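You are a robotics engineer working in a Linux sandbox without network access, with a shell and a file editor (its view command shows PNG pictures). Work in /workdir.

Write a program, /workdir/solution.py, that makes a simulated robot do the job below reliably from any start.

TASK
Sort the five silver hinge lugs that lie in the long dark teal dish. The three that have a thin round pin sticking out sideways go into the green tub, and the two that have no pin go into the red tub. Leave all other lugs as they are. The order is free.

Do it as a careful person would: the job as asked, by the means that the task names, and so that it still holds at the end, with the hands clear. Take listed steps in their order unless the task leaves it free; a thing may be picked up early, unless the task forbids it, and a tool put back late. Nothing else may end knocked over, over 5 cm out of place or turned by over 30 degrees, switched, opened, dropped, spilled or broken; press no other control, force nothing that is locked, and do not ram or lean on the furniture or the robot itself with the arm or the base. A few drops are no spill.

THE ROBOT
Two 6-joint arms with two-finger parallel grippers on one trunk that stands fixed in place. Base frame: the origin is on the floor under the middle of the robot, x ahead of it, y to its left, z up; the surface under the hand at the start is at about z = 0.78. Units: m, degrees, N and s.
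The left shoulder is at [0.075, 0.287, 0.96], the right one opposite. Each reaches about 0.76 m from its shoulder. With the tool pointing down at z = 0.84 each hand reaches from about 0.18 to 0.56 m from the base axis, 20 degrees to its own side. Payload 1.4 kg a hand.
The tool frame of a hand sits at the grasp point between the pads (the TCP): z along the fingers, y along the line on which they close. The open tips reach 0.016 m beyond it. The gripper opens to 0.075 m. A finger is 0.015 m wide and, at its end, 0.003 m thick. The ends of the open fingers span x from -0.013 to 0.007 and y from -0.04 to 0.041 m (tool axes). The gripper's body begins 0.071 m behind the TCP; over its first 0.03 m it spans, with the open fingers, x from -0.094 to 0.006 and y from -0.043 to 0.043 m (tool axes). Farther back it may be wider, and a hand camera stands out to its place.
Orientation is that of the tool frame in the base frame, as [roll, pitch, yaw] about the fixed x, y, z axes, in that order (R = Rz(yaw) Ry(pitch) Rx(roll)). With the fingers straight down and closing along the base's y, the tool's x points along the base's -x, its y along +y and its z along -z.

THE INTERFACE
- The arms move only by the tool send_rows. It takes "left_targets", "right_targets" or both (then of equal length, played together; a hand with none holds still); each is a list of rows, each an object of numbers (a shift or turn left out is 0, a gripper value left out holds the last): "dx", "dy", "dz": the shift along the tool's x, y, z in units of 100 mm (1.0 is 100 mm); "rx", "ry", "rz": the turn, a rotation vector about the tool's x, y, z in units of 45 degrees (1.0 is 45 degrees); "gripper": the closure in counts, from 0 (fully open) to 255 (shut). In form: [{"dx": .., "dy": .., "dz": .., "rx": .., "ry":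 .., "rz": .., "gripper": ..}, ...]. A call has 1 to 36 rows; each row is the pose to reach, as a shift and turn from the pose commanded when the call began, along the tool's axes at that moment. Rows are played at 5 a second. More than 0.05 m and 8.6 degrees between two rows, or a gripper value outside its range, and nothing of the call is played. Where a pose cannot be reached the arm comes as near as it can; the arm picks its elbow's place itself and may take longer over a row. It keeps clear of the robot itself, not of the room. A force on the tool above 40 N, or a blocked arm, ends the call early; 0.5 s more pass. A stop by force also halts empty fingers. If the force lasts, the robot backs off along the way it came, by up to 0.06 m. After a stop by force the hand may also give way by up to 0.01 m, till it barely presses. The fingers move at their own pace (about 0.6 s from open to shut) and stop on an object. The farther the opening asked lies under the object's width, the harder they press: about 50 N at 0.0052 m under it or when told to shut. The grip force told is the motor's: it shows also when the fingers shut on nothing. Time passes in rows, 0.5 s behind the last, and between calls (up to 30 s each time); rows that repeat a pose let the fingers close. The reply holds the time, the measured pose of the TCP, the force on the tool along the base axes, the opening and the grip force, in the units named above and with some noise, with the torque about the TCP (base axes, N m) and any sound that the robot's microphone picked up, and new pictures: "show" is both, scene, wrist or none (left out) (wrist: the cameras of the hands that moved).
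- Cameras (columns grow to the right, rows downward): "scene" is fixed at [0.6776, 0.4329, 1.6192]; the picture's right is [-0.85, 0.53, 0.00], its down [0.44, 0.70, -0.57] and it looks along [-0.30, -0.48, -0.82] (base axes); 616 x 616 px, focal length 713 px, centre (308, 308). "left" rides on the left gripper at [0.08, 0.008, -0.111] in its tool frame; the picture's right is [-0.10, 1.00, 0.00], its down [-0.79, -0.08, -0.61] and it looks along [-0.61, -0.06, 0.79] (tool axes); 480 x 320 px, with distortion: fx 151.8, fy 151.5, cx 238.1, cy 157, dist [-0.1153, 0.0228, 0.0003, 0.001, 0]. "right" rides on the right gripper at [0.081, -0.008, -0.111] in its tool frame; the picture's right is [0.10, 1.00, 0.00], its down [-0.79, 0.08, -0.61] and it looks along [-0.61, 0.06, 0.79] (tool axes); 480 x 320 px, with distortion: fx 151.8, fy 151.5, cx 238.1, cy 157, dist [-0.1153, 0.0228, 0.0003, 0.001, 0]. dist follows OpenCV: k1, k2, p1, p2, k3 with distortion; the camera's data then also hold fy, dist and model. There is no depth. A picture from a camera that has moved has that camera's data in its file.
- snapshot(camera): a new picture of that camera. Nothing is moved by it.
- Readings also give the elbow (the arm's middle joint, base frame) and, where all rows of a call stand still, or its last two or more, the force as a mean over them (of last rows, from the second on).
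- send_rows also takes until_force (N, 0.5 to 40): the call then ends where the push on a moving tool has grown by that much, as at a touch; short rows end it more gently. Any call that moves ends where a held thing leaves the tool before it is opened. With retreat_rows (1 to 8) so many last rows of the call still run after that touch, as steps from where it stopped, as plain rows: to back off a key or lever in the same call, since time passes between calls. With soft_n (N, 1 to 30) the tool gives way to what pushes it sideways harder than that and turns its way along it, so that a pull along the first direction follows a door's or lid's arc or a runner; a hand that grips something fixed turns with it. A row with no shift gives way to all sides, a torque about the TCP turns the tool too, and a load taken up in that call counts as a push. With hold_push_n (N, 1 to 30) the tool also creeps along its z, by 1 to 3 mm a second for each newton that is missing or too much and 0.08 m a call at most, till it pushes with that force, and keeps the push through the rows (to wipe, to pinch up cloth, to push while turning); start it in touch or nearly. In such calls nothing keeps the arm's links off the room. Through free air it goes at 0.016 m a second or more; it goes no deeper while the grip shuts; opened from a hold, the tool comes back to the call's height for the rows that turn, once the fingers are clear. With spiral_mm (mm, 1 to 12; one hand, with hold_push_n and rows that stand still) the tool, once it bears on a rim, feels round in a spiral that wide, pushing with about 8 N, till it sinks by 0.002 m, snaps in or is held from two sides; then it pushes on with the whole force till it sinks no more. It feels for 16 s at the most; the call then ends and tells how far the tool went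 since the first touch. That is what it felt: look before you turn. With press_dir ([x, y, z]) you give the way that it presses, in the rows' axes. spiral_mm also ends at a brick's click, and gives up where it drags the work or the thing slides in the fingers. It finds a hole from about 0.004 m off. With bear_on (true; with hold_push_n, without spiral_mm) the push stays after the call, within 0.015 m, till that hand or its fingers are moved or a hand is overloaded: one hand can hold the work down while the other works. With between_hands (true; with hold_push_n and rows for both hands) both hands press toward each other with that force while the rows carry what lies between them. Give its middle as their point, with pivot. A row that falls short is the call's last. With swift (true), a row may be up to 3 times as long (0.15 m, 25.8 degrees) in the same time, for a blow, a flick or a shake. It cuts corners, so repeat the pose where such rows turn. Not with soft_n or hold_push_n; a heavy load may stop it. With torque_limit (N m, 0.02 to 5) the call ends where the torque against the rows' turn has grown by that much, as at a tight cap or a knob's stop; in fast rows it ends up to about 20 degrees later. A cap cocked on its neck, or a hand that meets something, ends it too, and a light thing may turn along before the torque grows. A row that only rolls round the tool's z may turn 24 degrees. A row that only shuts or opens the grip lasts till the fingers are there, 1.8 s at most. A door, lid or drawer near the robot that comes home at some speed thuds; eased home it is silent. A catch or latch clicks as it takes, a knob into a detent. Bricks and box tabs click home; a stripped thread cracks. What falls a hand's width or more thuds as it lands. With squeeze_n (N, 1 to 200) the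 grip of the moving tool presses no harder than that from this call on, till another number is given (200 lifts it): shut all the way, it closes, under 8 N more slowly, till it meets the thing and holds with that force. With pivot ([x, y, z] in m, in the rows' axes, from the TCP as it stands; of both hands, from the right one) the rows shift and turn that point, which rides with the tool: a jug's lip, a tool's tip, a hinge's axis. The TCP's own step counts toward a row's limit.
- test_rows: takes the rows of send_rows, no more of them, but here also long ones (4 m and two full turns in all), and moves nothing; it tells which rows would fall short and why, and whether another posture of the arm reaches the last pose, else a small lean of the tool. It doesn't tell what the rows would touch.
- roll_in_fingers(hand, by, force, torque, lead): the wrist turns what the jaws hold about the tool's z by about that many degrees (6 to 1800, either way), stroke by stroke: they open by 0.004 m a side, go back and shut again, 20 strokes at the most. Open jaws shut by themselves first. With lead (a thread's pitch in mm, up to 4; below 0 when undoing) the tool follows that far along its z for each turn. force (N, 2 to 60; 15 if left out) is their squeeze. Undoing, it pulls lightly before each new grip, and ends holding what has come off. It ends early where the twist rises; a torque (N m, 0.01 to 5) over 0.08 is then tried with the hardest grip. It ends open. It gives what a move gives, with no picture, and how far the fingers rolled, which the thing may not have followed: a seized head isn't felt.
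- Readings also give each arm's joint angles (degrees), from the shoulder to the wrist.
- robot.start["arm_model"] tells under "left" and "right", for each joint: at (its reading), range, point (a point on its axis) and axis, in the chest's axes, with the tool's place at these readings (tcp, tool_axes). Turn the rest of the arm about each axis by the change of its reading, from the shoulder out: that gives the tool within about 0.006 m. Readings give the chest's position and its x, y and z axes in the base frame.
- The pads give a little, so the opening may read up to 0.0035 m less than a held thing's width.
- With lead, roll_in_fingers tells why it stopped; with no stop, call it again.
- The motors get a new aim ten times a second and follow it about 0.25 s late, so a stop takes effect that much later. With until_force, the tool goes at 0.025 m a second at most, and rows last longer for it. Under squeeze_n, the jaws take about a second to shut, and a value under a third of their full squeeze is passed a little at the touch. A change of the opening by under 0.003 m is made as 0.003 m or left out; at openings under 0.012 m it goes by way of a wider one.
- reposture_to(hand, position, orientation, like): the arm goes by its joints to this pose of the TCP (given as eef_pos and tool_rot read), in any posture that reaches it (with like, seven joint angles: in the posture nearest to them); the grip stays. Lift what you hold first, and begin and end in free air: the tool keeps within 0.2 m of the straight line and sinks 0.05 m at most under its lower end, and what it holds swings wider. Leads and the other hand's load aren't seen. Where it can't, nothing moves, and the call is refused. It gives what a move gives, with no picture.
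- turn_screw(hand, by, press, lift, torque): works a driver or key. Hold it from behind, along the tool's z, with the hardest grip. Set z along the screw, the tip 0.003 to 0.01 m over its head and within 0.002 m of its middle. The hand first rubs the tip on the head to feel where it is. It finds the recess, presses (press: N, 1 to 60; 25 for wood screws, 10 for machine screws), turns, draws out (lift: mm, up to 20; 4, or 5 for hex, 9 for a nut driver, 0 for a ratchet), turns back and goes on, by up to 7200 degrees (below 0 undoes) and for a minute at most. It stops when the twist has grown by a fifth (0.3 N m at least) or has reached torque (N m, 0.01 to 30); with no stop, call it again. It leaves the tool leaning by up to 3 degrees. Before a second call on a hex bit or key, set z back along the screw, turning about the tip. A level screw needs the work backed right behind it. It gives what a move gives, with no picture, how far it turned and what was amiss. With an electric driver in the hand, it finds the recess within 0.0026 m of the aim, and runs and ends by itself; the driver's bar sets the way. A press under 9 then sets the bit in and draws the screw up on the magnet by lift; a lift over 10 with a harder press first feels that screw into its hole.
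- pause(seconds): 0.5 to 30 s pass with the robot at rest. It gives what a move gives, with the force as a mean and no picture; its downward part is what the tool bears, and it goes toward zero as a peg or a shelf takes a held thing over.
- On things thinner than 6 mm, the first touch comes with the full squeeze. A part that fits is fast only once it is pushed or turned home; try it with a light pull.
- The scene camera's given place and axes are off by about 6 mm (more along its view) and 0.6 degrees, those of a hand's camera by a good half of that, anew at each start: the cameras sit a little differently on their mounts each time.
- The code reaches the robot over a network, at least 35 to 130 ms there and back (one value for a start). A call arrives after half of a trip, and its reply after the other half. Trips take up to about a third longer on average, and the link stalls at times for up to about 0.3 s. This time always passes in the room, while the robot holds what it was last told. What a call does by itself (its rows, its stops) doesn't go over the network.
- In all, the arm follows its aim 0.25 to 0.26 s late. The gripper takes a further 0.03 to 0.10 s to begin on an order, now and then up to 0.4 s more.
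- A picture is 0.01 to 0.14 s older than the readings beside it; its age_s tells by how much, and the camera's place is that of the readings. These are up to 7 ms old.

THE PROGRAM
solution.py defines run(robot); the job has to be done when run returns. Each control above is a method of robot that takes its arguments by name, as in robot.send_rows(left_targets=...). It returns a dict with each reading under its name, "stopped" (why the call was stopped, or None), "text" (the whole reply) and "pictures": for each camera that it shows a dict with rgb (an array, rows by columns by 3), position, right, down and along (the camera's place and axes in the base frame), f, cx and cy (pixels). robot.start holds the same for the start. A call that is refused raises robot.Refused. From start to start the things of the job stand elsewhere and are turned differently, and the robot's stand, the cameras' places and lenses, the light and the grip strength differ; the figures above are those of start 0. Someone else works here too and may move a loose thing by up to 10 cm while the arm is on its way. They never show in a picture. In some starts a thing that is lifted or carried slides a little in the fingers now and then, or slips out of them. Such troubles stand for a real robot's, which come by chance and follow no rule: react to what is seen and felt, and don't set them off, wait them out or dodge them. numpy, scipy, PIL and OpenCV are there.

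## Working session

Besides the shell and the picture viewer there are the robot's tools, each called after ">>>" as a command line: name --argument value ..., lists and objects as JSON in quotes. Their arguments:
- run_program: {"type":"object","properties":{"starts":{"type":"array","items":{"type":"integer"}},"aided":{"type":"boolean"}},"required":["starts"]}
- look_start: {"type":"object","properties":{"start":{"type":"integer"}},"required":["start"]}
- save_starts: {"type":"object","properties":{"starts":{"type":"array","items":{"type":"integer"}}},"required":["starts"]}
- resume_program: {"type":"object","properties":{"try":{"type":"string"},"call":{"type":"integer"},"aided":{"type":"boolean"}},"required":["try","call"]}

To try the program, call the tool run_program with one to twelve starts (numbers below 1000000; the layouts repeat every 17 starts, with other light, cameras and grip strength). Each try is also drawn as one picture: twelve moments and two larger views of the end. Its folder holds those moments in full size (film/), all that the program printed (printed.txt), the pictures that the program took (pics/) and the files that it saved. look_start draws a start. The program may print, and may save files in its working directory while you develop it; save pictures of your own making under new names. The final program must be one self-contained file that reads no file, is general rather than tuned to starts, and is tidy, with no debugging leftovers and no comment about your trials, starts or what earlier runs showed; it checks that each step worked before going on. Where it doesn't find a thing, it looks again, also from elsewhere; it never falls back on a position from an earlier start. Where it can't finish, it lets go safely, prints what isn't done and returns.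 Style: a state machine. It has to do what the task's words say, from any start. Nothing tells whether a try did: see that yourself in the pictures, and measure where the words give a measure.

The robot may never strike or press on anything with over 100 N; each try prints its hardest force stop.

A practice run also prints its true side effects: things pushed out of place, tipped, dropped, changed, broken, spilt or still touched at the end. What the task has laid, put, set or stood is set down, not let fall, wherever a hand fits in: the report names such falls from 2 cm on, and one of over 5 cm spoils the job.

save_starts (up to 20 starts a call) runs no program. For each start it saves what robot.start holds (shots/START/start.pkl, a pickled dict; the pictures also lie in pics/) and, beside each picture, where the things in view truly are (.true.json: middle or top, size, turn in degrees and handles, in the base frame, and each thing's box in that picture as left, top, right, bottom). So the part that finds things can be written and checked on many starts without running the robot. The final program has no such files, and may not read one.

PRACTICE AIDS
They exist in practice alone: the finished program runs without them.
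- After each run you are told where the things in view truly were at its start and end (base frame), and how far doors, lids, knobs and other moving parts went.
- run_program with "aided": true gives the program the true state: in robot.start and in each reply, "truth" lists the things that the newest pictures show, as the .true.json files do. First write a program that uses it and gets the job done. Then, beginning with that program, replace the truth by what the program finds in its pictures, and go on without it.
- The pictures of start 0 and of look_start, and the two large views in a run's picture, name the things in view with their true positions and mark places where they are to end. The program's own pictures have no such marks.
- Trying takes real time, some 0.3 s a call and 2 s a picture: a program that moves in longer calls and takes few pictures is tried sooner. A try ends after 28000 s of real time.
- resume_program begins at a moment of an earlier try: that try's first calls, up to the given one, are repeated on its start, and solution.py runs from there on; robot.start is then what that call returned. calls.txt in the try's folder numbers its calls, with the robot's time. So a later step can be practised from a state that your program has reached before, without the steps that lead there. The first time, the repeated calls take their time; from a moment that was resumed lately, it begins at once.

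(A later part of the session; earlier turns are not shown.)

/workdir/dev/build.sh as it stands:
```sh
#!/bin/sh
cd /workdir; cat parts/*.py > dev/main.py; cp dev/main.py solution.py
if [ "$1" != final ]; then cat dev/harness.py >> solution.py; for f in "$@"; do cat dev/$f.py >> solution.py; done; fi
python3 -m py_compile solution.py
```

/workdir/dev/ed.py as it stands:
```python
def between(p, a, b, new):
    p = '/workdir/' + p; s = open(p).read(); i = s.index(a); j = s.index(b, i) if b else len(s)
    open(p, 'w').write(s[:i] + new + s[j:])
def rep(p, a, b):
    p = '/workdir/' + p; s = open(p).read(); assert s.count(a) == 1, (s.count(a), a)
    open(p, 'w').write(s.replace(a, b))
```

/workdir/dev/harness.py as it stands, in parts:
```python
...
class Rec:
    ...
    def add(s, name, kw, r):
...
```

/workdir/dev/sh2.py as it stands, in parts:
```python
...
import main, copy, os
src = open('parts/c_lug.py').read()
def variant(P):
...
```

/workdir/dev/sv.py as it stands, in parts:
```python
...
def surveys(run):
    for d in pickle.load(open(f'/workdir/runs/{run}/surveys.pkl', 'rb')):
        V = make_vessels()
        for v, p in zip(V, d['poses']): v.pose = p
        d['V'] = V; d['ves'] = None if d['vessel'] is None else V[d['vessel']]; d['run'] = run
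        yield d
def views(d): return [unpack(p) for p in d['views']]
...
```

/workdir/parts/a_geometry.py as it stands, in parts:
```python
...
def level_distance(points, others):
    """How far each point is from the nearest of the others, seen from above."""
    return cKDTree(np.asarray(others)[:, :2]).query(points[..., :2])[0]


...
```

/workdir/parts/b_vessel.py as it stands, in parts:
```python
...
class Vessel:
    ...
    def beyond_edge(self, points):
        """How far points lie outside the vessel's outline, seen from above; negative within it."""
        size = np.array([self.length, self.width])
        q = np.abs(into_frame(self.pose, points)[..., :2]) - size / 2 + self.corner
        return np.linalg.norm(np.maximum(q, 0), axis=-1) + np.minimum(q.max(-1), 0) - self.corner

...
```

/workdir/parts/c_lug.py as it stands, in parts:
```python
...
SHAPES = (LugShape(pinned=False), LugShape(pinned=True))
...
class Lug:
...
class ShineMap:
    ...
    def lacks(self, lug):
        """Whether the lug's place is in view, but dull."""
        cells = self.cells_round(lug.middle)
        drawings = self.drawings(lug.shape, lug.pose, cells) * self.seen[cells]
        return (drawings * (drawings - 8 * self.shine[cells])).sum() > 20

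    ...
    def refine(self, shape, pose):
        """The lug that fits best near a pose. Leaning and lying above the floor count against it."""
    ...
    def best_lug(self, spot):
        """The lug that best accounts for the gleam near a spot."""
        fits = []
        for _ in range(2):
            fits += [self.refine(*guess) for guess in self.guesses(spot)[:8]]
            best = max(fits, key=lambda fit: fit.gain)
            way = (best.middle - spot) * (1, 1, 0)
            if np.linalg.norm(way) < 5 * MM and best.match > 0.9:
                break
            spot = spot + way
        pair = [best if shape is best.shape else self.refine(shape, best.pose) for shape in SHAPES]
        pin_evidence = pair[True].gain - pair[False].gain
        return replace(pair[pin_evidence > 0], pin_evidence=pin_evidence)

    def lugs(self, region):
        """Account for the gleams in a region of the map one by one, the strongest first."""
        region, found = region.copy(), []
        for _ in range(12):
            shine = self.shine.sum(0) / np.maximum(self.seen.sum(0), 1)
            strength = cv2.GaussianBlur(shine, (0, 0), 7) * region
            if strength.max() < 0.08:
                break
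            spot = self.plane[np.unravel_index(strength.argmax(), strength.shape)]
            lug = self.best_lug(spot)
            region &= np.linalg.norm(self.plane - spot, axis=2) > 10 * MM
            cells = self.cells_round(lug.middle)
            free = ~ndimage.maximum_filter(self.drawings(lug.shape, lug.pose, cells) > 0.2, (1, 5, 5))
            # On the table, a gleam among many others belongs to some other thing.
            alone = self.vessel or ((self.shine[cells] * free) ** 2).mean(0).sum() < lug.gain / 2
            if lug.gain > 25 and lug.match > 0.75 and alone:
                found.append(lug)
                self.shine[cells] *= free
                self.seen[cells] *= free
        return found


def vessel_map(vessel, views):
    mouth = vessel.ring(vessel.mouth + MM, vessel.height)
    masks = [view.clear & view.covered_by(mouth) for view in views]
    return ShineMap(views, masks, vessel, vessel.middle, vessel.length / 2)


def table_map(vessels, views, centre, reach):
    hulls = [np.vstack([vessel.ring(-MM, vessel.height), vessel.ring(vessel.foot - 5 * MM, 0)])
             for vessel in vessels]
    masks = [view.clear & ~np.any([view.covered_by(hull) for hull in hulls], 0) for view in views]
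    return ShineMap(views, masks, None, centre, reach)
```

>>> run_program --starts '[29,30,31,32,33,34,35,36,43,39]' --aided true

```text
start 29: the program ran to its end; ended at 14 s after 10 calls; force stops 0; side effects: none; picture: runs/013_start29/film.png
truly, at the start (base frame, m): hinge lug middle [0.385, 0.134, 0.792], turned -90.0 degrees; good tub middle [0.541, 0.122, 0.807], turned -178.0 degrees; hinge lug middle [0.385, 0.05, 0.792], turned -90.0 degrees; hinge lug middle [0.385, -0.034, 0.792], turned -90.0 degrees; pinless hinge lug middle [0.39, 0.092, 0.792], turned -90.0 degrees; scrap tub middle [0.541, -0.097, 0.807], turned 72.0 degrees; pinless hinge lug middle [0.39, 0.008, 0.792], turned -90.0 degrees; dark teal weighing dish middle [0.39, 0.05, 0.802], turned -90.0 degrees; hinge lug middle [0.482, 0.485, 0.796], turned 138.0 degrees; hinge lug middle [0.438, 0.511, 0.808], turned 158.0 degrees; hinge lug middle [0.482, 0.487, 0.806], turned -125.0 degrees; hinge lug middle [0.462, 0.513, 0.814], turned 107.0 degrees; hinge lug middle [0.444, 0.514, 0.802], turned 34.0 degrees
truly, at the end (base frame, m): hinge lug middle [0.385, 0.134, 0.792], turned -90.0 degrees; good tub middle [0.541, 0.122, 0.807], turned -178.0 degrees; hinge lug middle [0.385, 0.05, 0.792], turned -90.0 degrees; hinge lug middle [0.385, -0.034, 0.792], turned -90.0 degrees; pinless hinge lug middle [0.39, 0.092, 0.792], turned -90.0 degrees; scrap tub middle [0.541, -0.097, 0.807], turned 72.0 degrees; pinless hinge lug middle [0.39, 0.008, 0.792], turned -90.0 degrees; dark teal weighing dish middle [0.39, 0.05, 0.802], turned -90.0 degrees; count key middle [0.698, -0.066, 0.826], slid to -0.0 (shut 0.0, open 0.005); reset key middle [0.698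, -0.098, 0.826], slid to -0.0 (shut 0.0, open 0.005); tub tally counter middle [0.71, -0.08, 0.801], turned -90.0 degrees; bench counting scale middle [0.781, 0.18, 0.832], turned 90.0 degrees
truly, parts that move: count key slides from 0 (shut) to 5 (open) mm: -0 at the start, -0 to -0 on the way, -0 at the end; reset key slides from 0 (shut) to 5 (open) mm: -0 at the start, -0 to -0 on the way, -0 at the end
                                                                                                                                                                                                                                                                                                                                                                                                                                                                                                                                                                                                                                                                                                                                                                                                                                                                                                                                                                                                                                                                                                                                                                                                                                                                                                                                                                                                                                                                                                                                                                                                                                                                                                                                                                                                                                                                                                                                                                                                                                                               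                                                                                                                                                                                                                                                                                                                                                                                                                                                                                                         
END setbacks 0 [] 21s real

start 30: the program ran to its end; ended at 15 s after 11 calls; force stops 0; side effects: none; picture: runs/013_start30/film.png
truly, at the start (base frame, m): hinge lug middle [0.435, 0.034, 0.792], turned -90.0 degrees; good tub middle [0.588, 0.055, 0.807], turned 112.0 degrees; hinge lug middle [0.435, -0.05, 0.792], turned -90.0 degrees; hinge lug middle [0.435, -0.134, 0.792], turned -90.0 degrees; pinless hinge lug middle [0.44, -0.008, 0.792], turned -90.0 degrees; scrap tub middle [0.585, -0.197, 0.807], turned -172.0 degrees; pinless hinge lug middle [0.44, -0.092, 0.792], turned -90.0 degrees; dark teal weighing dish middle [0.44, -0.05, 0.802], turned -90.0 degrees; hinge lug middle [0.488, 0.411, 0.808], turned 158.0 degrees; hinge lug middle [0.494, 0.414, 0.802], turned 34.0 degrees; hinge lug middle [0.491, 0.437, 0.808], turned 80.0 degrees; hinge lug middle [0.512, 0.413, 0.814], turned 107.0 degrees; hinge lug middle [0.48, 0.426, 0.781], turned 114.0 degrees; hinge lug middle [0.497, 0.403, 0.781], turned -154.0 degrees; hinge lug middle [0.495, 0.438, 0.796], turned -36.0 degrees; hinge lug middle [0.532, 0.387, 0.806], turned -125.0 degrees
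truly, at the end (base frame, m): hinge lug middle [0.435, 0.034, 0.792], turned -90.0 degrees; good tub middle [0.588, 0.055, 0.807], turned 112.0 degrees; hinge lug middle [0.435, -0.05, 0.792], turned -90.0 degrees; hinge lug middle [0.435, -0.134, 0.792], turned -90.0 degrees; pinless hinge lug middle [0.44, -0.008, 0.792], turned -90.0 degrees; scrap tub middle [0.585, -0.197, 0.807], turned -172.0 degrees; pinless hinge lug middle [0.44, -0.092, 0.792], turned -90.0 degrees; dark teal weighing dish middle [0.44, -0.05, 0.802], turned -90.0 degrees; hinge lug middle [0.488, 0.411, 0.808], turned 158.0 degrees; hinge lug middle [0.491, 0.437, 0.808], turned 80.0 degrees; hinge lug middle [0.494, 0.414, 0.802], turned 34.0 degrees; hinge lug middle [0.48, 0.426, 0.781], turned 114.0 degrees; count key middle [0.748, -0.166, 0.826], slid to -0.0 (shut 0.0, open 0.005); hinge lug middle [0.497, 0.403, 0.781], turned -154.0 degrees; hinge lug middle [0.512, 0.413, 0.814], turned 107.0 degrees; hinge lug middle [0.495, 0.438, 0.796], turned -36.0 degrees
truly, parts that move: count key slides from 0 (shut) to 5 (open) mm: -0 at the start, -0 to -0 on the way, -0 at the end
                                                                                                                                                                                                                                                                                                                                                                                                                                                                                                                                                                                                                                                                                                                                                                                                                                                                                                                                                                                                                                                                                                                                                                                                                                                      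                                                                                                                                                                                                                                                                                                                                                                                                                                                                                                                                                                                                                                                                                                                                                                                                                                                                                                                                                                                                                                                                                                                                                                                                                                                                                                                  
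END setbacks 0 [] 23s real

start 31: the program ran to its end; ended at 15 s after 11 calls; force stops 0; side effects: none; picture: runs/013_start31/film.png
truly, at the start (base frame, m): hinge lug middle [0.385, 0.084, 0.792], turned -90.0 degrees; good tub middle [0.549, 0.118, 0.807], turned 108.0 degrees; hinge lug middle [0.385, 0.0, 0.792], turned -90.0 degrees; hinge lug middle [0.385, -0.084, 0.792], turned -90.0 degrees; pinless hinge lug middle [0.39, 0.042, 0.792], turned -90.0 degrees; scrap tub middle [0.546, -0.136, 0.807], turned -4.0 degrees; pinless hinge lug middle [0.39, -0.042, 0.792], turned -90.0 degrees; hinge lug middle [0.441, 0.487, 0.808], turned 80.0 degrees; hinge lug middle [0.438, 0.461, 0.808], turned 158.0 degrees; dark teal weighing dish middle [0.39, 0.0, 0.802], turned -90.0 degrees; mirrored hinge lug middle [0.398, 0.534, 0.788], turned -172.0 degrees; hinge lug middle [0.444, 0.464, 0.802], turned 34.0 degrees; hinge lug middle [0.43, 0.476, 0.781], turned 114.0 degrees; hinge lug middle [0.439, 0.518, 0.8], turned 131.0 degrees; hinge lug middle [0.462, 0.463, 0.814], turned 107.0 degrees; hinge lug middle [0.429, 0.53, 0.793], turned -19.0 degrees
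truly, at the end (base frame, m): hinge lug middle [0.385, 0.084, 0.792], turned -90.0 degrees; good tub middle [0.549, 0.118, 0.807], turned 108.0 degrees; hinge lug middle [0.385, 0.0, 0.792], turned -90.0 degrees; hinge lug middle [0.385, -0.084, 0.792], turned -90.0 degrees; pinless hinge lug middle [0.39, 0.042, 0.792], turned -90.0 degrees; scrap tub middle [0.546, -0.136, 0.807], turned -4.0 degrees; pinless hinge lug middle [0.39, -0.042, 0.792], turned -90.0 degrees; dark teal weighing dish middle [0.39, 0.0, 0.802], turned -90.0 degrees; hinge lug middle [0.438, 0.461, 0.808], turned 158.0 degrees; hinge lug middle [0.444, 0.464, 0.802], turned 34.0 degrees; count key middle [0.698, -0.116, 0.826], slid to -0.0 (shut 0.0, open 0.005); hinge lug middle [0.462, 0.463, 0.814], turned 107.0 degrees; hinge lug middle [0.441, 0.487, 0.808], turned 80.0 degrees; hinge lug middle [0.447, 0.453, 0.781], turned -154.0 degrees; hinge lug middle [0.43, 0.476, 0.781], turned 114.0 degrees; reset key middle [0.698, -0.148, 0.826], slid to -0.0 (shut 0.0, open 0.005)
truly, parts that move: count key slides from 0 (shut) to 5 (open) mm: -0 at the start, -0 to -0 on the way, -0 at the end; reset key slides from 0 (shut) to 5 (open) mm: -0 at the start, -0 to -0 on the way, -0 at the end
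                                                                                                                                                                                                                                                                                                                                                                                                                                                                                                                                                                                                                                                                                                                                                                                                                                                                                                                                                                                                                                                                                                                                                                                                                                                                                                                                                                                                                                                                                                                                                                                                                                                                                                                                                                                                                                                                                                                                                                                                                                                                                                                                                                                                                                                                                                                                                                                                                                                                                                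                                                                        
END setbacks 0 [] 23s real

start 32: the program ran to its end; ended at 14 s after 10 calls; force stops 0; side effects: none; picture: runs/013_start32/film.png
truly, at the start (base frame, m): hinge lug middle [0.385, 0.084, 0.792], turned -90.0 degrees; good tub middle [0.549, 0.174, 0.807], turned -110.0 degrees; hinge lug middle [0.385, 0.0, 0.792], turned -90.0 degrees; hinge lug middle [0.385, -0.084, 0.792], turned -90.0 degrees; pinless hinge lug middle [0.39, 0.042, 0.792], turned -90.0 degrees; scrap tub middle [0.551, -0.13, 0.807], turned -106.0 degrees; pinless hinge lug middle [0.39, -0.042, 0.792], turned -90.0 degrees; dark teal weighing dish middle [0.39, 0.0, 0.802], turned -90.0 degrees; hinge lug middle [0.438, 0.461, 0.808], turned 158.0 degrees; hinge lug middle [0.482, 0.435, 0.796], turned 138.0 degrees; hinge lug middle [0.482, 0.437, 0.806], turned -125.0 degrees; hinge lug middle [0.462, 0.463, 0.814], turned 107.0 degrees; hinge lug middle [0.444, 0.464, 0.802], turned 34.0 degrees; hinge lug middle [0.447, 0.453, 0.781], turned -154.0 degrees; hinge lug middle [0.469, 0.451, 0.793], turned -81.0 degrees; hinge lug middle [0.43, 0.476, 0.781], turned 114.0 degrees
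truly, at the end (base frame, m): hinge lug middle [0.385, 0.084, 0.792], turned -90.0 degrees; good tub middle [0.549, 0.174, 0.807], turned -110.0 degrees; hinge lug middle [0.385, 0.0, 0.792], turned -90.0 degrees; hinge lug middle [0.385, -0.084, 0.792], turned -90.0 degrees; pinless hinge lug middle [0.39, 0.042, 0.792], turned -90.0 degrees; scrap tub middle [0.551, -0.13, 0.807], turned -106.0 degrees; pinless hinge lug middle [0.39, -0.042, 0.792], turned -90.0 degrees; dark teal weighing dish middle [0.39, 0.0, 0.802], turned -90.0 degrees; count key middle [0.698, -0.116, 0.826], slid to -0.0 (shut 0.0, open 0.005); reset key middle [0.698, -0.148, 0.826], slid to -0.0 (shut 0.0, open 0.005); tub tally counter middle [0.71, -0.13, 0.801], turned -90.0 degrees; bench counting scale middle [0.782, 0.13, 0.832], turned 90.0 degrees; hinge lug middle [0.482, 0.435, 0.796], turned 138.0 degrees; hinge lug middle [0.482, 0.437, 0.806], turned -125.0 degrees; hinge lug middle [0.496, 0.443, 0.795], turned 113.0 degrees; hinge lug middle [0.522, 0.435, 0.786], turned -73.0 degrees
truly, parts that move: count key slides from 0 (shut) to 5 (open) mm: -0 at the start, -0 to -0 on the way, -0 at the end; reset key slides from 0 (shut) to 5 (open) mm: -0 at the start, -0 to -0 on the way, -0 at the end
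                                                                                                                                                                                                                                                                                                                                                                                                                                                                                                                                                                                                                                                                                                                                                                                                                                                                                                                                                                                                                                                                                                                                                                                                                                                                                                                                                                                                                                                                                                                                                                                                                                                                                                                                                                                                                                                                                                                                                                                                                                                                                                                                                                                                                                                                                                                                                                                                                                                                                                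                                                                        
END setbacks 0 [] 20s real

start 33: the program ran to its end; ended at 17 s after 11 calls; force stops 0; side effects: none; picture: runs/013_start33/film.png
truly, at the start (base frame, m): hinge lug middle [0.385, 0.084, 0.792], turned -90.0 degrees; good tub middle [0.556, 0.126, 0.807], turned 71.0 degrees; hinge lug middle [0.385, 0.0, 0.792], turned -90.0 degrees; hinge lug middle [0.385, -0.084, 0.792], turned -90.0 degrees; pinless hinge lug middle [0.39, 0.042, 0.792], turned -90.0 degrees; scrap tub middle [0.516, -0.162, 0.807], turned 93.0 degrees; pinless hinge lug middle [0.39, -0.042, 0.792], turned -90.0 degrees; dark teal weighing dish middle [0.39, 0.0, 0.802], turned -90.0 degrees
truly, at the end (base frame, m): hinge lug middle [0.385, 0.084, 0.792], turned -90.0 degrees; good tub middle [0.556, 0.126, 0.807], turned 71.0 degrees; hinge lug middle [0.385, 0.0, 0.792], turned -90.0 degrees; hinge lug middle [0.385, -0.084, 0.792], turned -90.0 degrees; pinless hinge lug middle [0.39, 0.042, 0.792], turned -90.0 degrees; scrap tub middle [0.516, -0.162, 0.807], turned 93.0 degrees; pinless hinge lug middle [0.39, -0.042, 0.792], turned -90.0 degrees; dark teal weighing dish middle [0.39, 0.0, 0.802], turned -90.0 degrees; hinge lug middle [0.438, 0.461, 0.808], turned 158.0 degrees; hinge lug middle [0.444, 0.464, 0.802], turned 34.0 degrees; hinge lug middle [0.462, 0.463, 0.814], turned 107.0 degrees; hinge lug middle [0.44, 0.487, 0.808], turned 80.0 degrees; hinge lug middle [0.447, 0.453, 0.781], turned -154.0 degrees; hinge lug middle [0.43, 0.477, 0.781], turned 114.0 degrees; hinge lug middle [0.482, 0.437, 0.806], turned -125.0 degrees; hinge lug middle [0.469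, 0.451, 0.793], turned -81.0 degrees
                                                                                                                                                                                                                                                                                                                                                                                                                                                                                                                                                                                                                                                                                                                                                                                                                                                                                                                                                                                                                                                                                                                                                                                                                                                                                                                                                                                                                                                                                                                                                                                                                                                                                                                                                                                                                                                                                                                                                                                                                                                                                                                                                                                                                                                                                                                                                                                                                                                          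                                                                                                              
END setbacks 0 [] 26s real

start 34: the program ran to its end; ended at 15 s after 11 calls; force stops 0; side effects: none; picture: runs/013_start34/film.png
truly, at the start (base frame, m): hinge lug middle [0.385, 0.084, 0.792], turned -90.0 degrees; good tub middle [0.563, 0.168, 0.807], turned 178.0 degrees; hinge lug middle [0.385, 0.0, 0.792], turned -90.0 degrees; hinge lug middle [0.385, -0.084, 0.792], turned -90.0 degrees; pinless hinge lug middle [0.39, 0.042, 0.792], turned -90.0 degrees; scrap tub middle [0.581, -0.136, 0.807], turned -103.0 degrees; pinless hinge lug middle [0.39, -0.042, 0.792], turned -90.0 degrees; hinge lug middle [0.441, 0.487, 0.808], turned 80.0 degrees; hinge lug middle [0.438, 0.461, 0.808], turned 158.0 degrees; dark teal weighing dish middle [0.39, 0.0, 0.802], turned -90.0 degrees; mirrored hinge lug middle [0.398, 0.534, 0.788], turned -172.0 degrees; hinge lug middle [0.444, 0.464, 0.802], turned 34.0 degrees; hinge lug middle [0.43, 0.476, 0.781], turned 114.0 degrees; hinge lug middle [0.439, 0.518, 0.8], turned 131.0 degrees; hinge lug middle [0.429, 0.53, 0.793], turned -19.0 degrees; hinge lug middle [0.462, 0.463, 0.814], turned 107.0 degrees
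truly, at the end (base frame, m): hinge lug middle [0.385, 0.084, 0.792], turned -90.0 degrees; good tub middle [0.563, 0.168, 0.807], turned 178.0 degrees; hinge lug middle [0.385, 0.0, 0.792], turned -90.0 degrees; hinge lug middle [0.385, -0.084, 0.792], turned -90.0 degrees; pinless hinge lug middle [0.39, 0.042, 0.792], turned -90.0 degrees; scrap tub middle [0.581, -0.136, 0.807], turned -103.0 degrees; pinless hinge lug middle [0.39, -0.042, 0.792], turned -90.0 degrees; dark teal weighing dish middle [0.39, 0.0, 0.802], turned -90.0 degrees; hinge lug middle [0.438, 0.461, 0.808], turned 158.0 degrees; hinge lug middle [0.444, 0.464, 0.802], turned 34.0 degrees; hinge lug middle [0.462, 0.463, 0.814], turned 107.0 degrees; hinge lug middle [0.441, 0.487, 0.808], turned 80.0 degrees; hinge lug middle [0.43, 0.476, 0.781], turned 114.0 degrees; hinge lug middle [0.482, 0.437, 0.806], turned -125.0 degrees; hinge lug middle [0.469, 0.451, 0.793], turned -81.0 degrees; hinge lug middle [0.482, 0.435, 0.796], turned 138.0 degrees
                                                                                                                                                                                                                                                                                                                                                                                                                                                                                                                                                                                                                                                                                                                                                                                                                                                                                                                                                                                                                                                                                                                                                                                                                                                                                                                                                                                                      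                                                                                                                                                                                                                                                                                                                                                                                                                                                                                                                                                                                                                                                                                                                                                                                                                                                                                                                                                                                                                                                                                                                                                                  
END setbacks 0 [] 23s real

start 35: the program ran to its end; ended at 15 s after 11 calls; force stops 0; side effects: none; picture: runs/013_start35/film.png
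truly, at the start (base frame, m): hinge lug middle [0.385, 0.084, 0.792], turned -90.0 degrees; good tub middle [0.538, 0.099, 0.807], turned -173.0 degrees; hinge lug middle [0.385, 0.0, 0.792], turned -90.0 degrees; hinge lug middle [0.385, -0.084, 0.792], turned -90.0 degrees; pinless hinge lug middle [0.39, 0.042, 0.792], turned -90.0 degrees; scrap tub middle [0.563, -0.151, 0.807], turned -96.0 degrees; pinless hinge lug middle [0.39, -0.042, 0.792], turned -90.0 degrees; hinge lug middle [0.44, 0.487, 0.808], turned 80.0 degrees; hinge lug middle [0.438, 0.461, 0.808], turned 158.0 degrees; mirrored hinge lug middle [0.398, 0.534, 0.788], turned -172.0 degrees; hinge lug middle [0.444, 0.464, 0.802], turned 34.0 degrees; hinge lug middle [0.43, 0.477, 0.781], turned 114.0 degrees; hinge lug middle [0.462, 0.463, 0.814], turned 107.0 degrees; hinge lug middle [0.439, 0.518, 0.8], turned 131.0 degrees; dark teal weighing dish middle [0.39, 0.0, 0.802], turned -90.0 degrees; hinge lug middle [0.462, 0.495, 0.803], turned 97.0 degrees
truly, at the end (base frame, m): hinge lug middle [0.385, 0.084, 0.792], turned -90.0 degrees; good tub middle [0.538, 0.099, 0.807], turned -173.0 degrees; hinge lug middle [0.385, 0.0, 0.792], turned -90.0 degrees; hinge lug middle [0.385, -0.084, 0.792], turned -90.0 degrees; pinless hinge lug middle [0.39, 0.042, 0.792], turned -90.0 degrees; scrap tub middle [0.563, -0.151, 0.807], turned -96.0 degrees; pinless hinge lug middle [0.39, -0.042, 0.792], turned -90.0 degrees; dark teal weighing dish middle [0.39, 0.0, 0.802], turned -90.0 degrees; hinge lug middle [0.438, 0.461, 0.808], turned 158.0 degrees; hinge lug middle [0.444, 0.464, 0.802], turned 34.0 degrees; hinge lug middle [0.462, 0.463, 0.814], turned 107.0 degrees; hinge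 lug middle [0.44, 0.487, 0.808], turned 80.0 degrees; hinge lug middle [0.447, 0.453, 0.781], turned -154.0 degrees; hinge lug middle [0.43, 0.477, 0.781], turned 114.0 degrees; hinge lug middle [0.482, 0.437, 0.806], turned -125.0 degrees; hinge lug middle [0.469, 0.451, 0.793], turned -81.0 degrees
                                                                                                                                                                                                                                                                                                                                                                                                                                                                                                                                                                                                                                                                                                                                                                                                                                                                                                                                                                                                                                                                                                                                                                                                                                                                                                                                                                                                                                                                                                                                                                                                                                                                                                                                                                                                                                                                                                                                                                                                                                                                                                                                                                                 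                                                                                                                                                                                                                                                                                                                                                                                       
END setbacks 0 [] 23s real

start 36: the program ran to its end; ended at 15 s after 10 calls; force stops 0; side effects: none; picture: runs/013_start36/film.png
truly, at the start (base frame, m): hinge lug middle [0.435, 0.084, 0.792], turned -90.0 degrees; good tub middle [0.6, 0.132, 0.807], turned -178.0 degrees; hinge lug middle [0.435, 0.0, 0.792], turned -90.0 degrees; hinge lug middle [0.435, -0.084, 0.792], turned -90.0 degrees; pinless hinge lug middle [0.44, 0.042, 0.792], turned -90.0 degrees; scrap tub middle [0.614, -0.058, 0.807], turned -78.0 degrees; pinless hinge lug middle [0.44, -0.042, 0.792], turned -90.0 degrees; dark teal weighing dish middle [0.44, 0.0, 0.802], turned -90.0 degrees; hinge lug middle [0.488, 0.461, 0.808], turned 158.0 degrees; hinge lug middle [0.494, 0.464, 0.802], turned 34.0 degrees; hinge lug middle [0.497, 0.453, 0.781], turned -154.0 degrees; hinge lug middle [0.512, 0.463, 0.814], turned 107.0 degrees; hinge lug middle [0.532, 0.435, 0.796], turned 138.0 degrees; hinge lug middle [0.532, 0.437, 0.806], turned -125.0 degrees; hinge lug middle [0.48, 0.476, 0.781], turned 114.0 degrees; hinge lug middle [0.491, 0.487, 0.808], turned 80.0 degrees
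truly, at the end (base frame, m): hinge lug middle [0.435, 0.084, 0.792], turned -90.0 degrees; good tub middle [0.6, 0.132, 0.807], turned -178.0 degrees; hinge lug middle [0.435, 0.0, 0.792], turned -90.0 degrees; hinge lug middle [0.435, -0.084, 0.792], turned -90.0 degrees; pinless hinge lug middle [0.44, 0.042, 0.792], turned -90.0 degrees; scrap tub middle [0.614, -0.058, 0.807], turned -78.0 degrees; pinless hinge lug middle [0.44, -0.042, 0.792], turned -90.0 degrees; dark teal weighing dish middle [0.44, 0.0, 0.802], turned -90.0 degrees; hinge lug middle [0.532, 0.435, 0.796], turned 138.0 degrees; count key middle [0.748, -0.116, 0.826], slid to -0.0 (shut 0.0, open 0.005); bench counting scale middle [0.832, 0.13, 0.832], turned 90.0 degrees; hinge lug middle [0.532, 0.437, 0.806], turned -125.0 degrees; hinge lug middle [0.546, 0.443, 0.795], turned 113.0 degrees; hinge lug middle [0.572, 0.435, 0.786], turned -73.0 degrees; hinge lug middle [0.581, 0.439, 0.783], turned 46.0 degrees; hinge lug middle [0.512, 0.463, 0.814], turned 107.0 degrees
truly, parts that move: count key slides from 0 (shut) to 5 (open) mm: -0 at the start, -0 to -0 on the way, -0 at the end; reset key slides from 0 (shut) to 5 (open) mm: -0 at the start, -0 to -0 on the way, -0 at the end
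                                                                                                                                                                                                                                                                                                                                                                                                                                                                                                                                                                                                                                                                                                                                                                                                                                                                                                                                                                                                                                                                                                                                                                                                                                                                                                                                                                                                                                                                                                                                                                                                                                                                                                                                                                                                                                                                                                                                                                                                                                                                                                                                                                                                                                                                                                                                                                                                                                                                                                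                                                                        
END setbacks 0 [] 23s real

start 43: the program ran to its end; ended at 14 s after 10 calls; force stops 0; side effects: none; picture: runs/013_start43/film.png
truly, at the start (base frame, m): hinge lug middle [0.435, 0.134, 0.792], turned -90.0 degrees; good tub middle [0.597, 0.162, 0.807], turned -110.0 degrees; hinge lug middle [0.435, 0.05, 0.792], turned -90.0 degrees; hinge lug middle [0.435, -0.034, 0.792], turned -90.0 degrees; pinless hinge lug middle [0.44, 0.092, 0.792], turned -90.0 degrees; scrap tub middle [0.598, -0.039, 0.807], turned 3.0 degrees; pinless hinge lug middle [0.44, 0.008, 0.792], turned -90.0 degrees; dark teal weighing dish middle [0.44, 0.05, 0.802], turned -90.0 degrees; hinge lug middle [0.488, 0.511, 0.808], turned 158.0 degrees
truly, at the end (base frame, m): hinge lug middle [0.435, 0.134, 0.792], turned -90.0 degrees; good tub middle [0.597, 0.162, 0.807], turned -110.0 degrees; hinge lug middle [0.435, 0.05, 0.792], turned -90.0 degrees; hinge lug middle [0.435, -0.034, 0.792], turned -90.0 degrees; pinless hinge lug middle [0.44, 0.092, 0.792], turned -90.0 degrees; scrap tub middle [0.598, -0.039, 0.807], turned 3.0 degrees; pinless hinge lug middle [0.44, 0.008, 0.792], turned -90.0 degrees; dark teal weighing dish middle [0.44, 0.05, 0.802], turned -90.0 degrees; count key middle [0.748, -0.066, 0.826], slid to -0.0 (shut 0.0, open 0.005); bench counting scale middle [0.832, 0.18, 0.832], turned 90.0 degrees; reset key middle [0.748, -0.098, 0.826], slid to -0.0 (shut 0.0, open 0.005); tub tally counter middle [0.76, -0.08, 0.801], turned -90.0 degrees; hinge lug middle [0.532, 0.485, 0.796], turned 138.0 degrees; hinge lug middle [0.532, 0.487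, 0.806], turned -125.0 degrees; hinge lug middle [0.546, 0.493, 0.795], turned 113.0 degrees; hinge lug middle [0.572, 0.485, 0.786], turned -73.0 degrees
truly, parts that move: count key slides from 0 (shut) to 5 (open) mm: -0 at the start, -0 to -0 on the way, -0 at the end; reset key slides from 0 (shut) to 5 (open) mm: -0 at the start, -0 to -0 on the way, -0 at the end
                                                                                                                                                                                                                                                                                                                                                                                                                                                                                                                                                                                                                                                                                                                                                                                                                                                                                                                                                                                                                                                                                                                                                                                                                                                                                                                                                                                                                                                                                                                                                                                                                                                                                                                                                                                                                                                                                                                                                                                                                                                                                                     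                                                                                                                                                                                                                                                                                                                                                                                                                                                                   
END setbacks 0 [] 25s real

start 39: the program ran to its end; ended at 15 s after 10 calls; force stops 0; side effects: none; picture: runs/013_start39/film.png
truly, at the start (base frame, m): hinge lug middle [0.435, 0.134, 0.792], turned -90.0 degrees; good tub middle [0.598, 0.245, 0.807], turned -169.0 degrees; hinge lug middle [0.435, 0.05, 0.792], turned -90.0 degrees; hinge lug middle [0.435, -0.034, 0.792], turned -90.0 degrees; pinless hinge lug middle [0.44, 0.092, 0.792], turned -90.0 degrees; scrap tub middle [0.61, -0.1, 0.807], turned 16.0 degrees; pinless hinge lug middle [0.44, 0.008, 0.792], turned -90.0 degrees; dark teal weighing dish middle [0.44, 0.05, 0.802], turned -90.0 degrees; reset key middle [0.748, -0.098, 0.826], slid to -0.0 (shut 0.0, open 0.005); count key middle [0.748, -0.066, 0.826], slid to -0.0 (shut 0.0, open 0.005); tub tally counter middle [0.76, -0.08, 0.801], turned -90.0 degrees
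truly, at the end (base frame, m): hinge lug middle [0.435, 0.134, 0.792], turned -90.0 degrees; good tub middle [0.598, 0.245, 0.807], turned -169.0 degrees; hinge lug middle [0.435, 0.05, 0.792], turned -90.0 degrees; hinge lug middle [0.435, -0.034, 0.792], turned -90.0 degrees; pinless hinge lug middle [0.44, 0.092, 0.792], turned -90.0 degrees; scrap tub middle [0.61, -0.1, 0.807], turned 16.0 degrees; pinless hinge lug middle [0.44, 0.008, 0.792], turned -90.0 degrees; dark teal weighing dish middle [0.44, 0.05, 0.802], turned -90.0 degrees; count key middle [0.748, -0.066, 0.826], slid to -0.0 (shut 0.0, open 0.005); bench counting scale middle [0.831, 0.18, 0.832], turned 90.0 degrees; reset key middle [0.748, -0.098, 0.826], slid to -0.0 (shut 0.0, open 0.005); tub tally counter middle [0.76, -0.08, 0.801], turned -90.0 degrees; hinge lug middle [0.532, 0.485, 0.796], turned 138.0 degrees; hinge lug middle [0.532, 0.487, 0.806], turned -125.0 degrees; hinge lug middle [0.546, 0.493, 0.795], turned 113.0 degrees; hinge lug middle [0.572, 0.485, 0.786], turned -73.0 degrees
truly, parts that move: reset key slides from 0 (shut) to 5 (open) mm: -0 at the start, -0 to -0 on the way, -0 at the end; count key slides from 0 (shut) to 5 (open) mm: -0 at the start, -0 to -0 on the way, -0 at the end
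                                                                                                                                                                                                                                                                                                                                                                                                                                                                                                                                                                                                                                                                                                                                                                                                                                                                                                                                                                                                                                                                                                                                                                                                                                                                                                                                                                                                                                                                                                                                                                                                                                                                                                                                                                                                                                                                                                                                                                                                                                                                                                                                                                                                                                                                                                                                                                                                                                                                                                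                                                                        
END setbacks 0 [] 25s real
```

```bash
cd /workdir && grep -v '^ *$' runs/013_start29/printed.txt | tail -8 | cut -c1-200
```

```text
    found = chart.lugs(region & (level_distance(plane, spots) < 55 * MM))
  File "solution.py", line 569, in lugs
    lug = self.best_lug(spot)
  File "solution.py", line 558, in best_lug
    return replace(pair[pin_evidence > 0], pin_evidence=pin_evidence)
                   ~~~~^^^^^^^^^^^^^^^^^^
TypeError: list indices must be integers or slices, not numpy.bool
END setbacks 0 [] 21s real
```

```bash
cd /workdir && python3 - <<'EOF'
import sys; sys.path.insert(0,'dev')
from ed import *
between('parts/c_lug.py','        pair = [best if','    def lugs(','''        plain, pinned = (best if shape is best.shape else self.refine(shape, best.pose) for shape in SHAPES)
        pin_evidence = pinned.gain - plain.gain
        return replace(pinned if pin_evidence > 0 else plain, pin_evidence=pin_evidence)

''')
EOF
dev/build.sh; cat > dev/smoke.py <<'EOF'
from sv import *
seen=set()
for d in surveys('011_start26'):
    k=(d['vessel'],len(d['views'])>1)
    if k in seen: continue
    seen.add(k); m=vessel_map(d['ves'],views(d)) if d['ves'] else table_map(d['V'],views(d),d['middle'],.11)
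    reg=d['ves'].beyond_edge(m.plane)<-.01 if d['ves'] else level_distance(m.plane,[d['middle']])<.1
    print(k,[(l.shape.pinned,round(l.pin_evidence),round(float(l.match),2)) for l in m.lugs(reg)] if k[1] else m.lacks(Lug(SHAPES[d['lug'][0]],d['lug'][1],d['ves'])))
EOF
export OMP_NUM_THREADS=1 OPENBLAS_NUM_THREADS=1; python3 dev/smoke.py
```

```text
(0, True) [(True, 21, 0.98), (False, -11, 0.98), (False, -12, 0.98), (True, 21, 0.97), (True, 23, 0.95)]
(1, True) []
(2, True) []
(0, False) False
(None, True) [(True, 7, 0.9)]
(None, False) False
```

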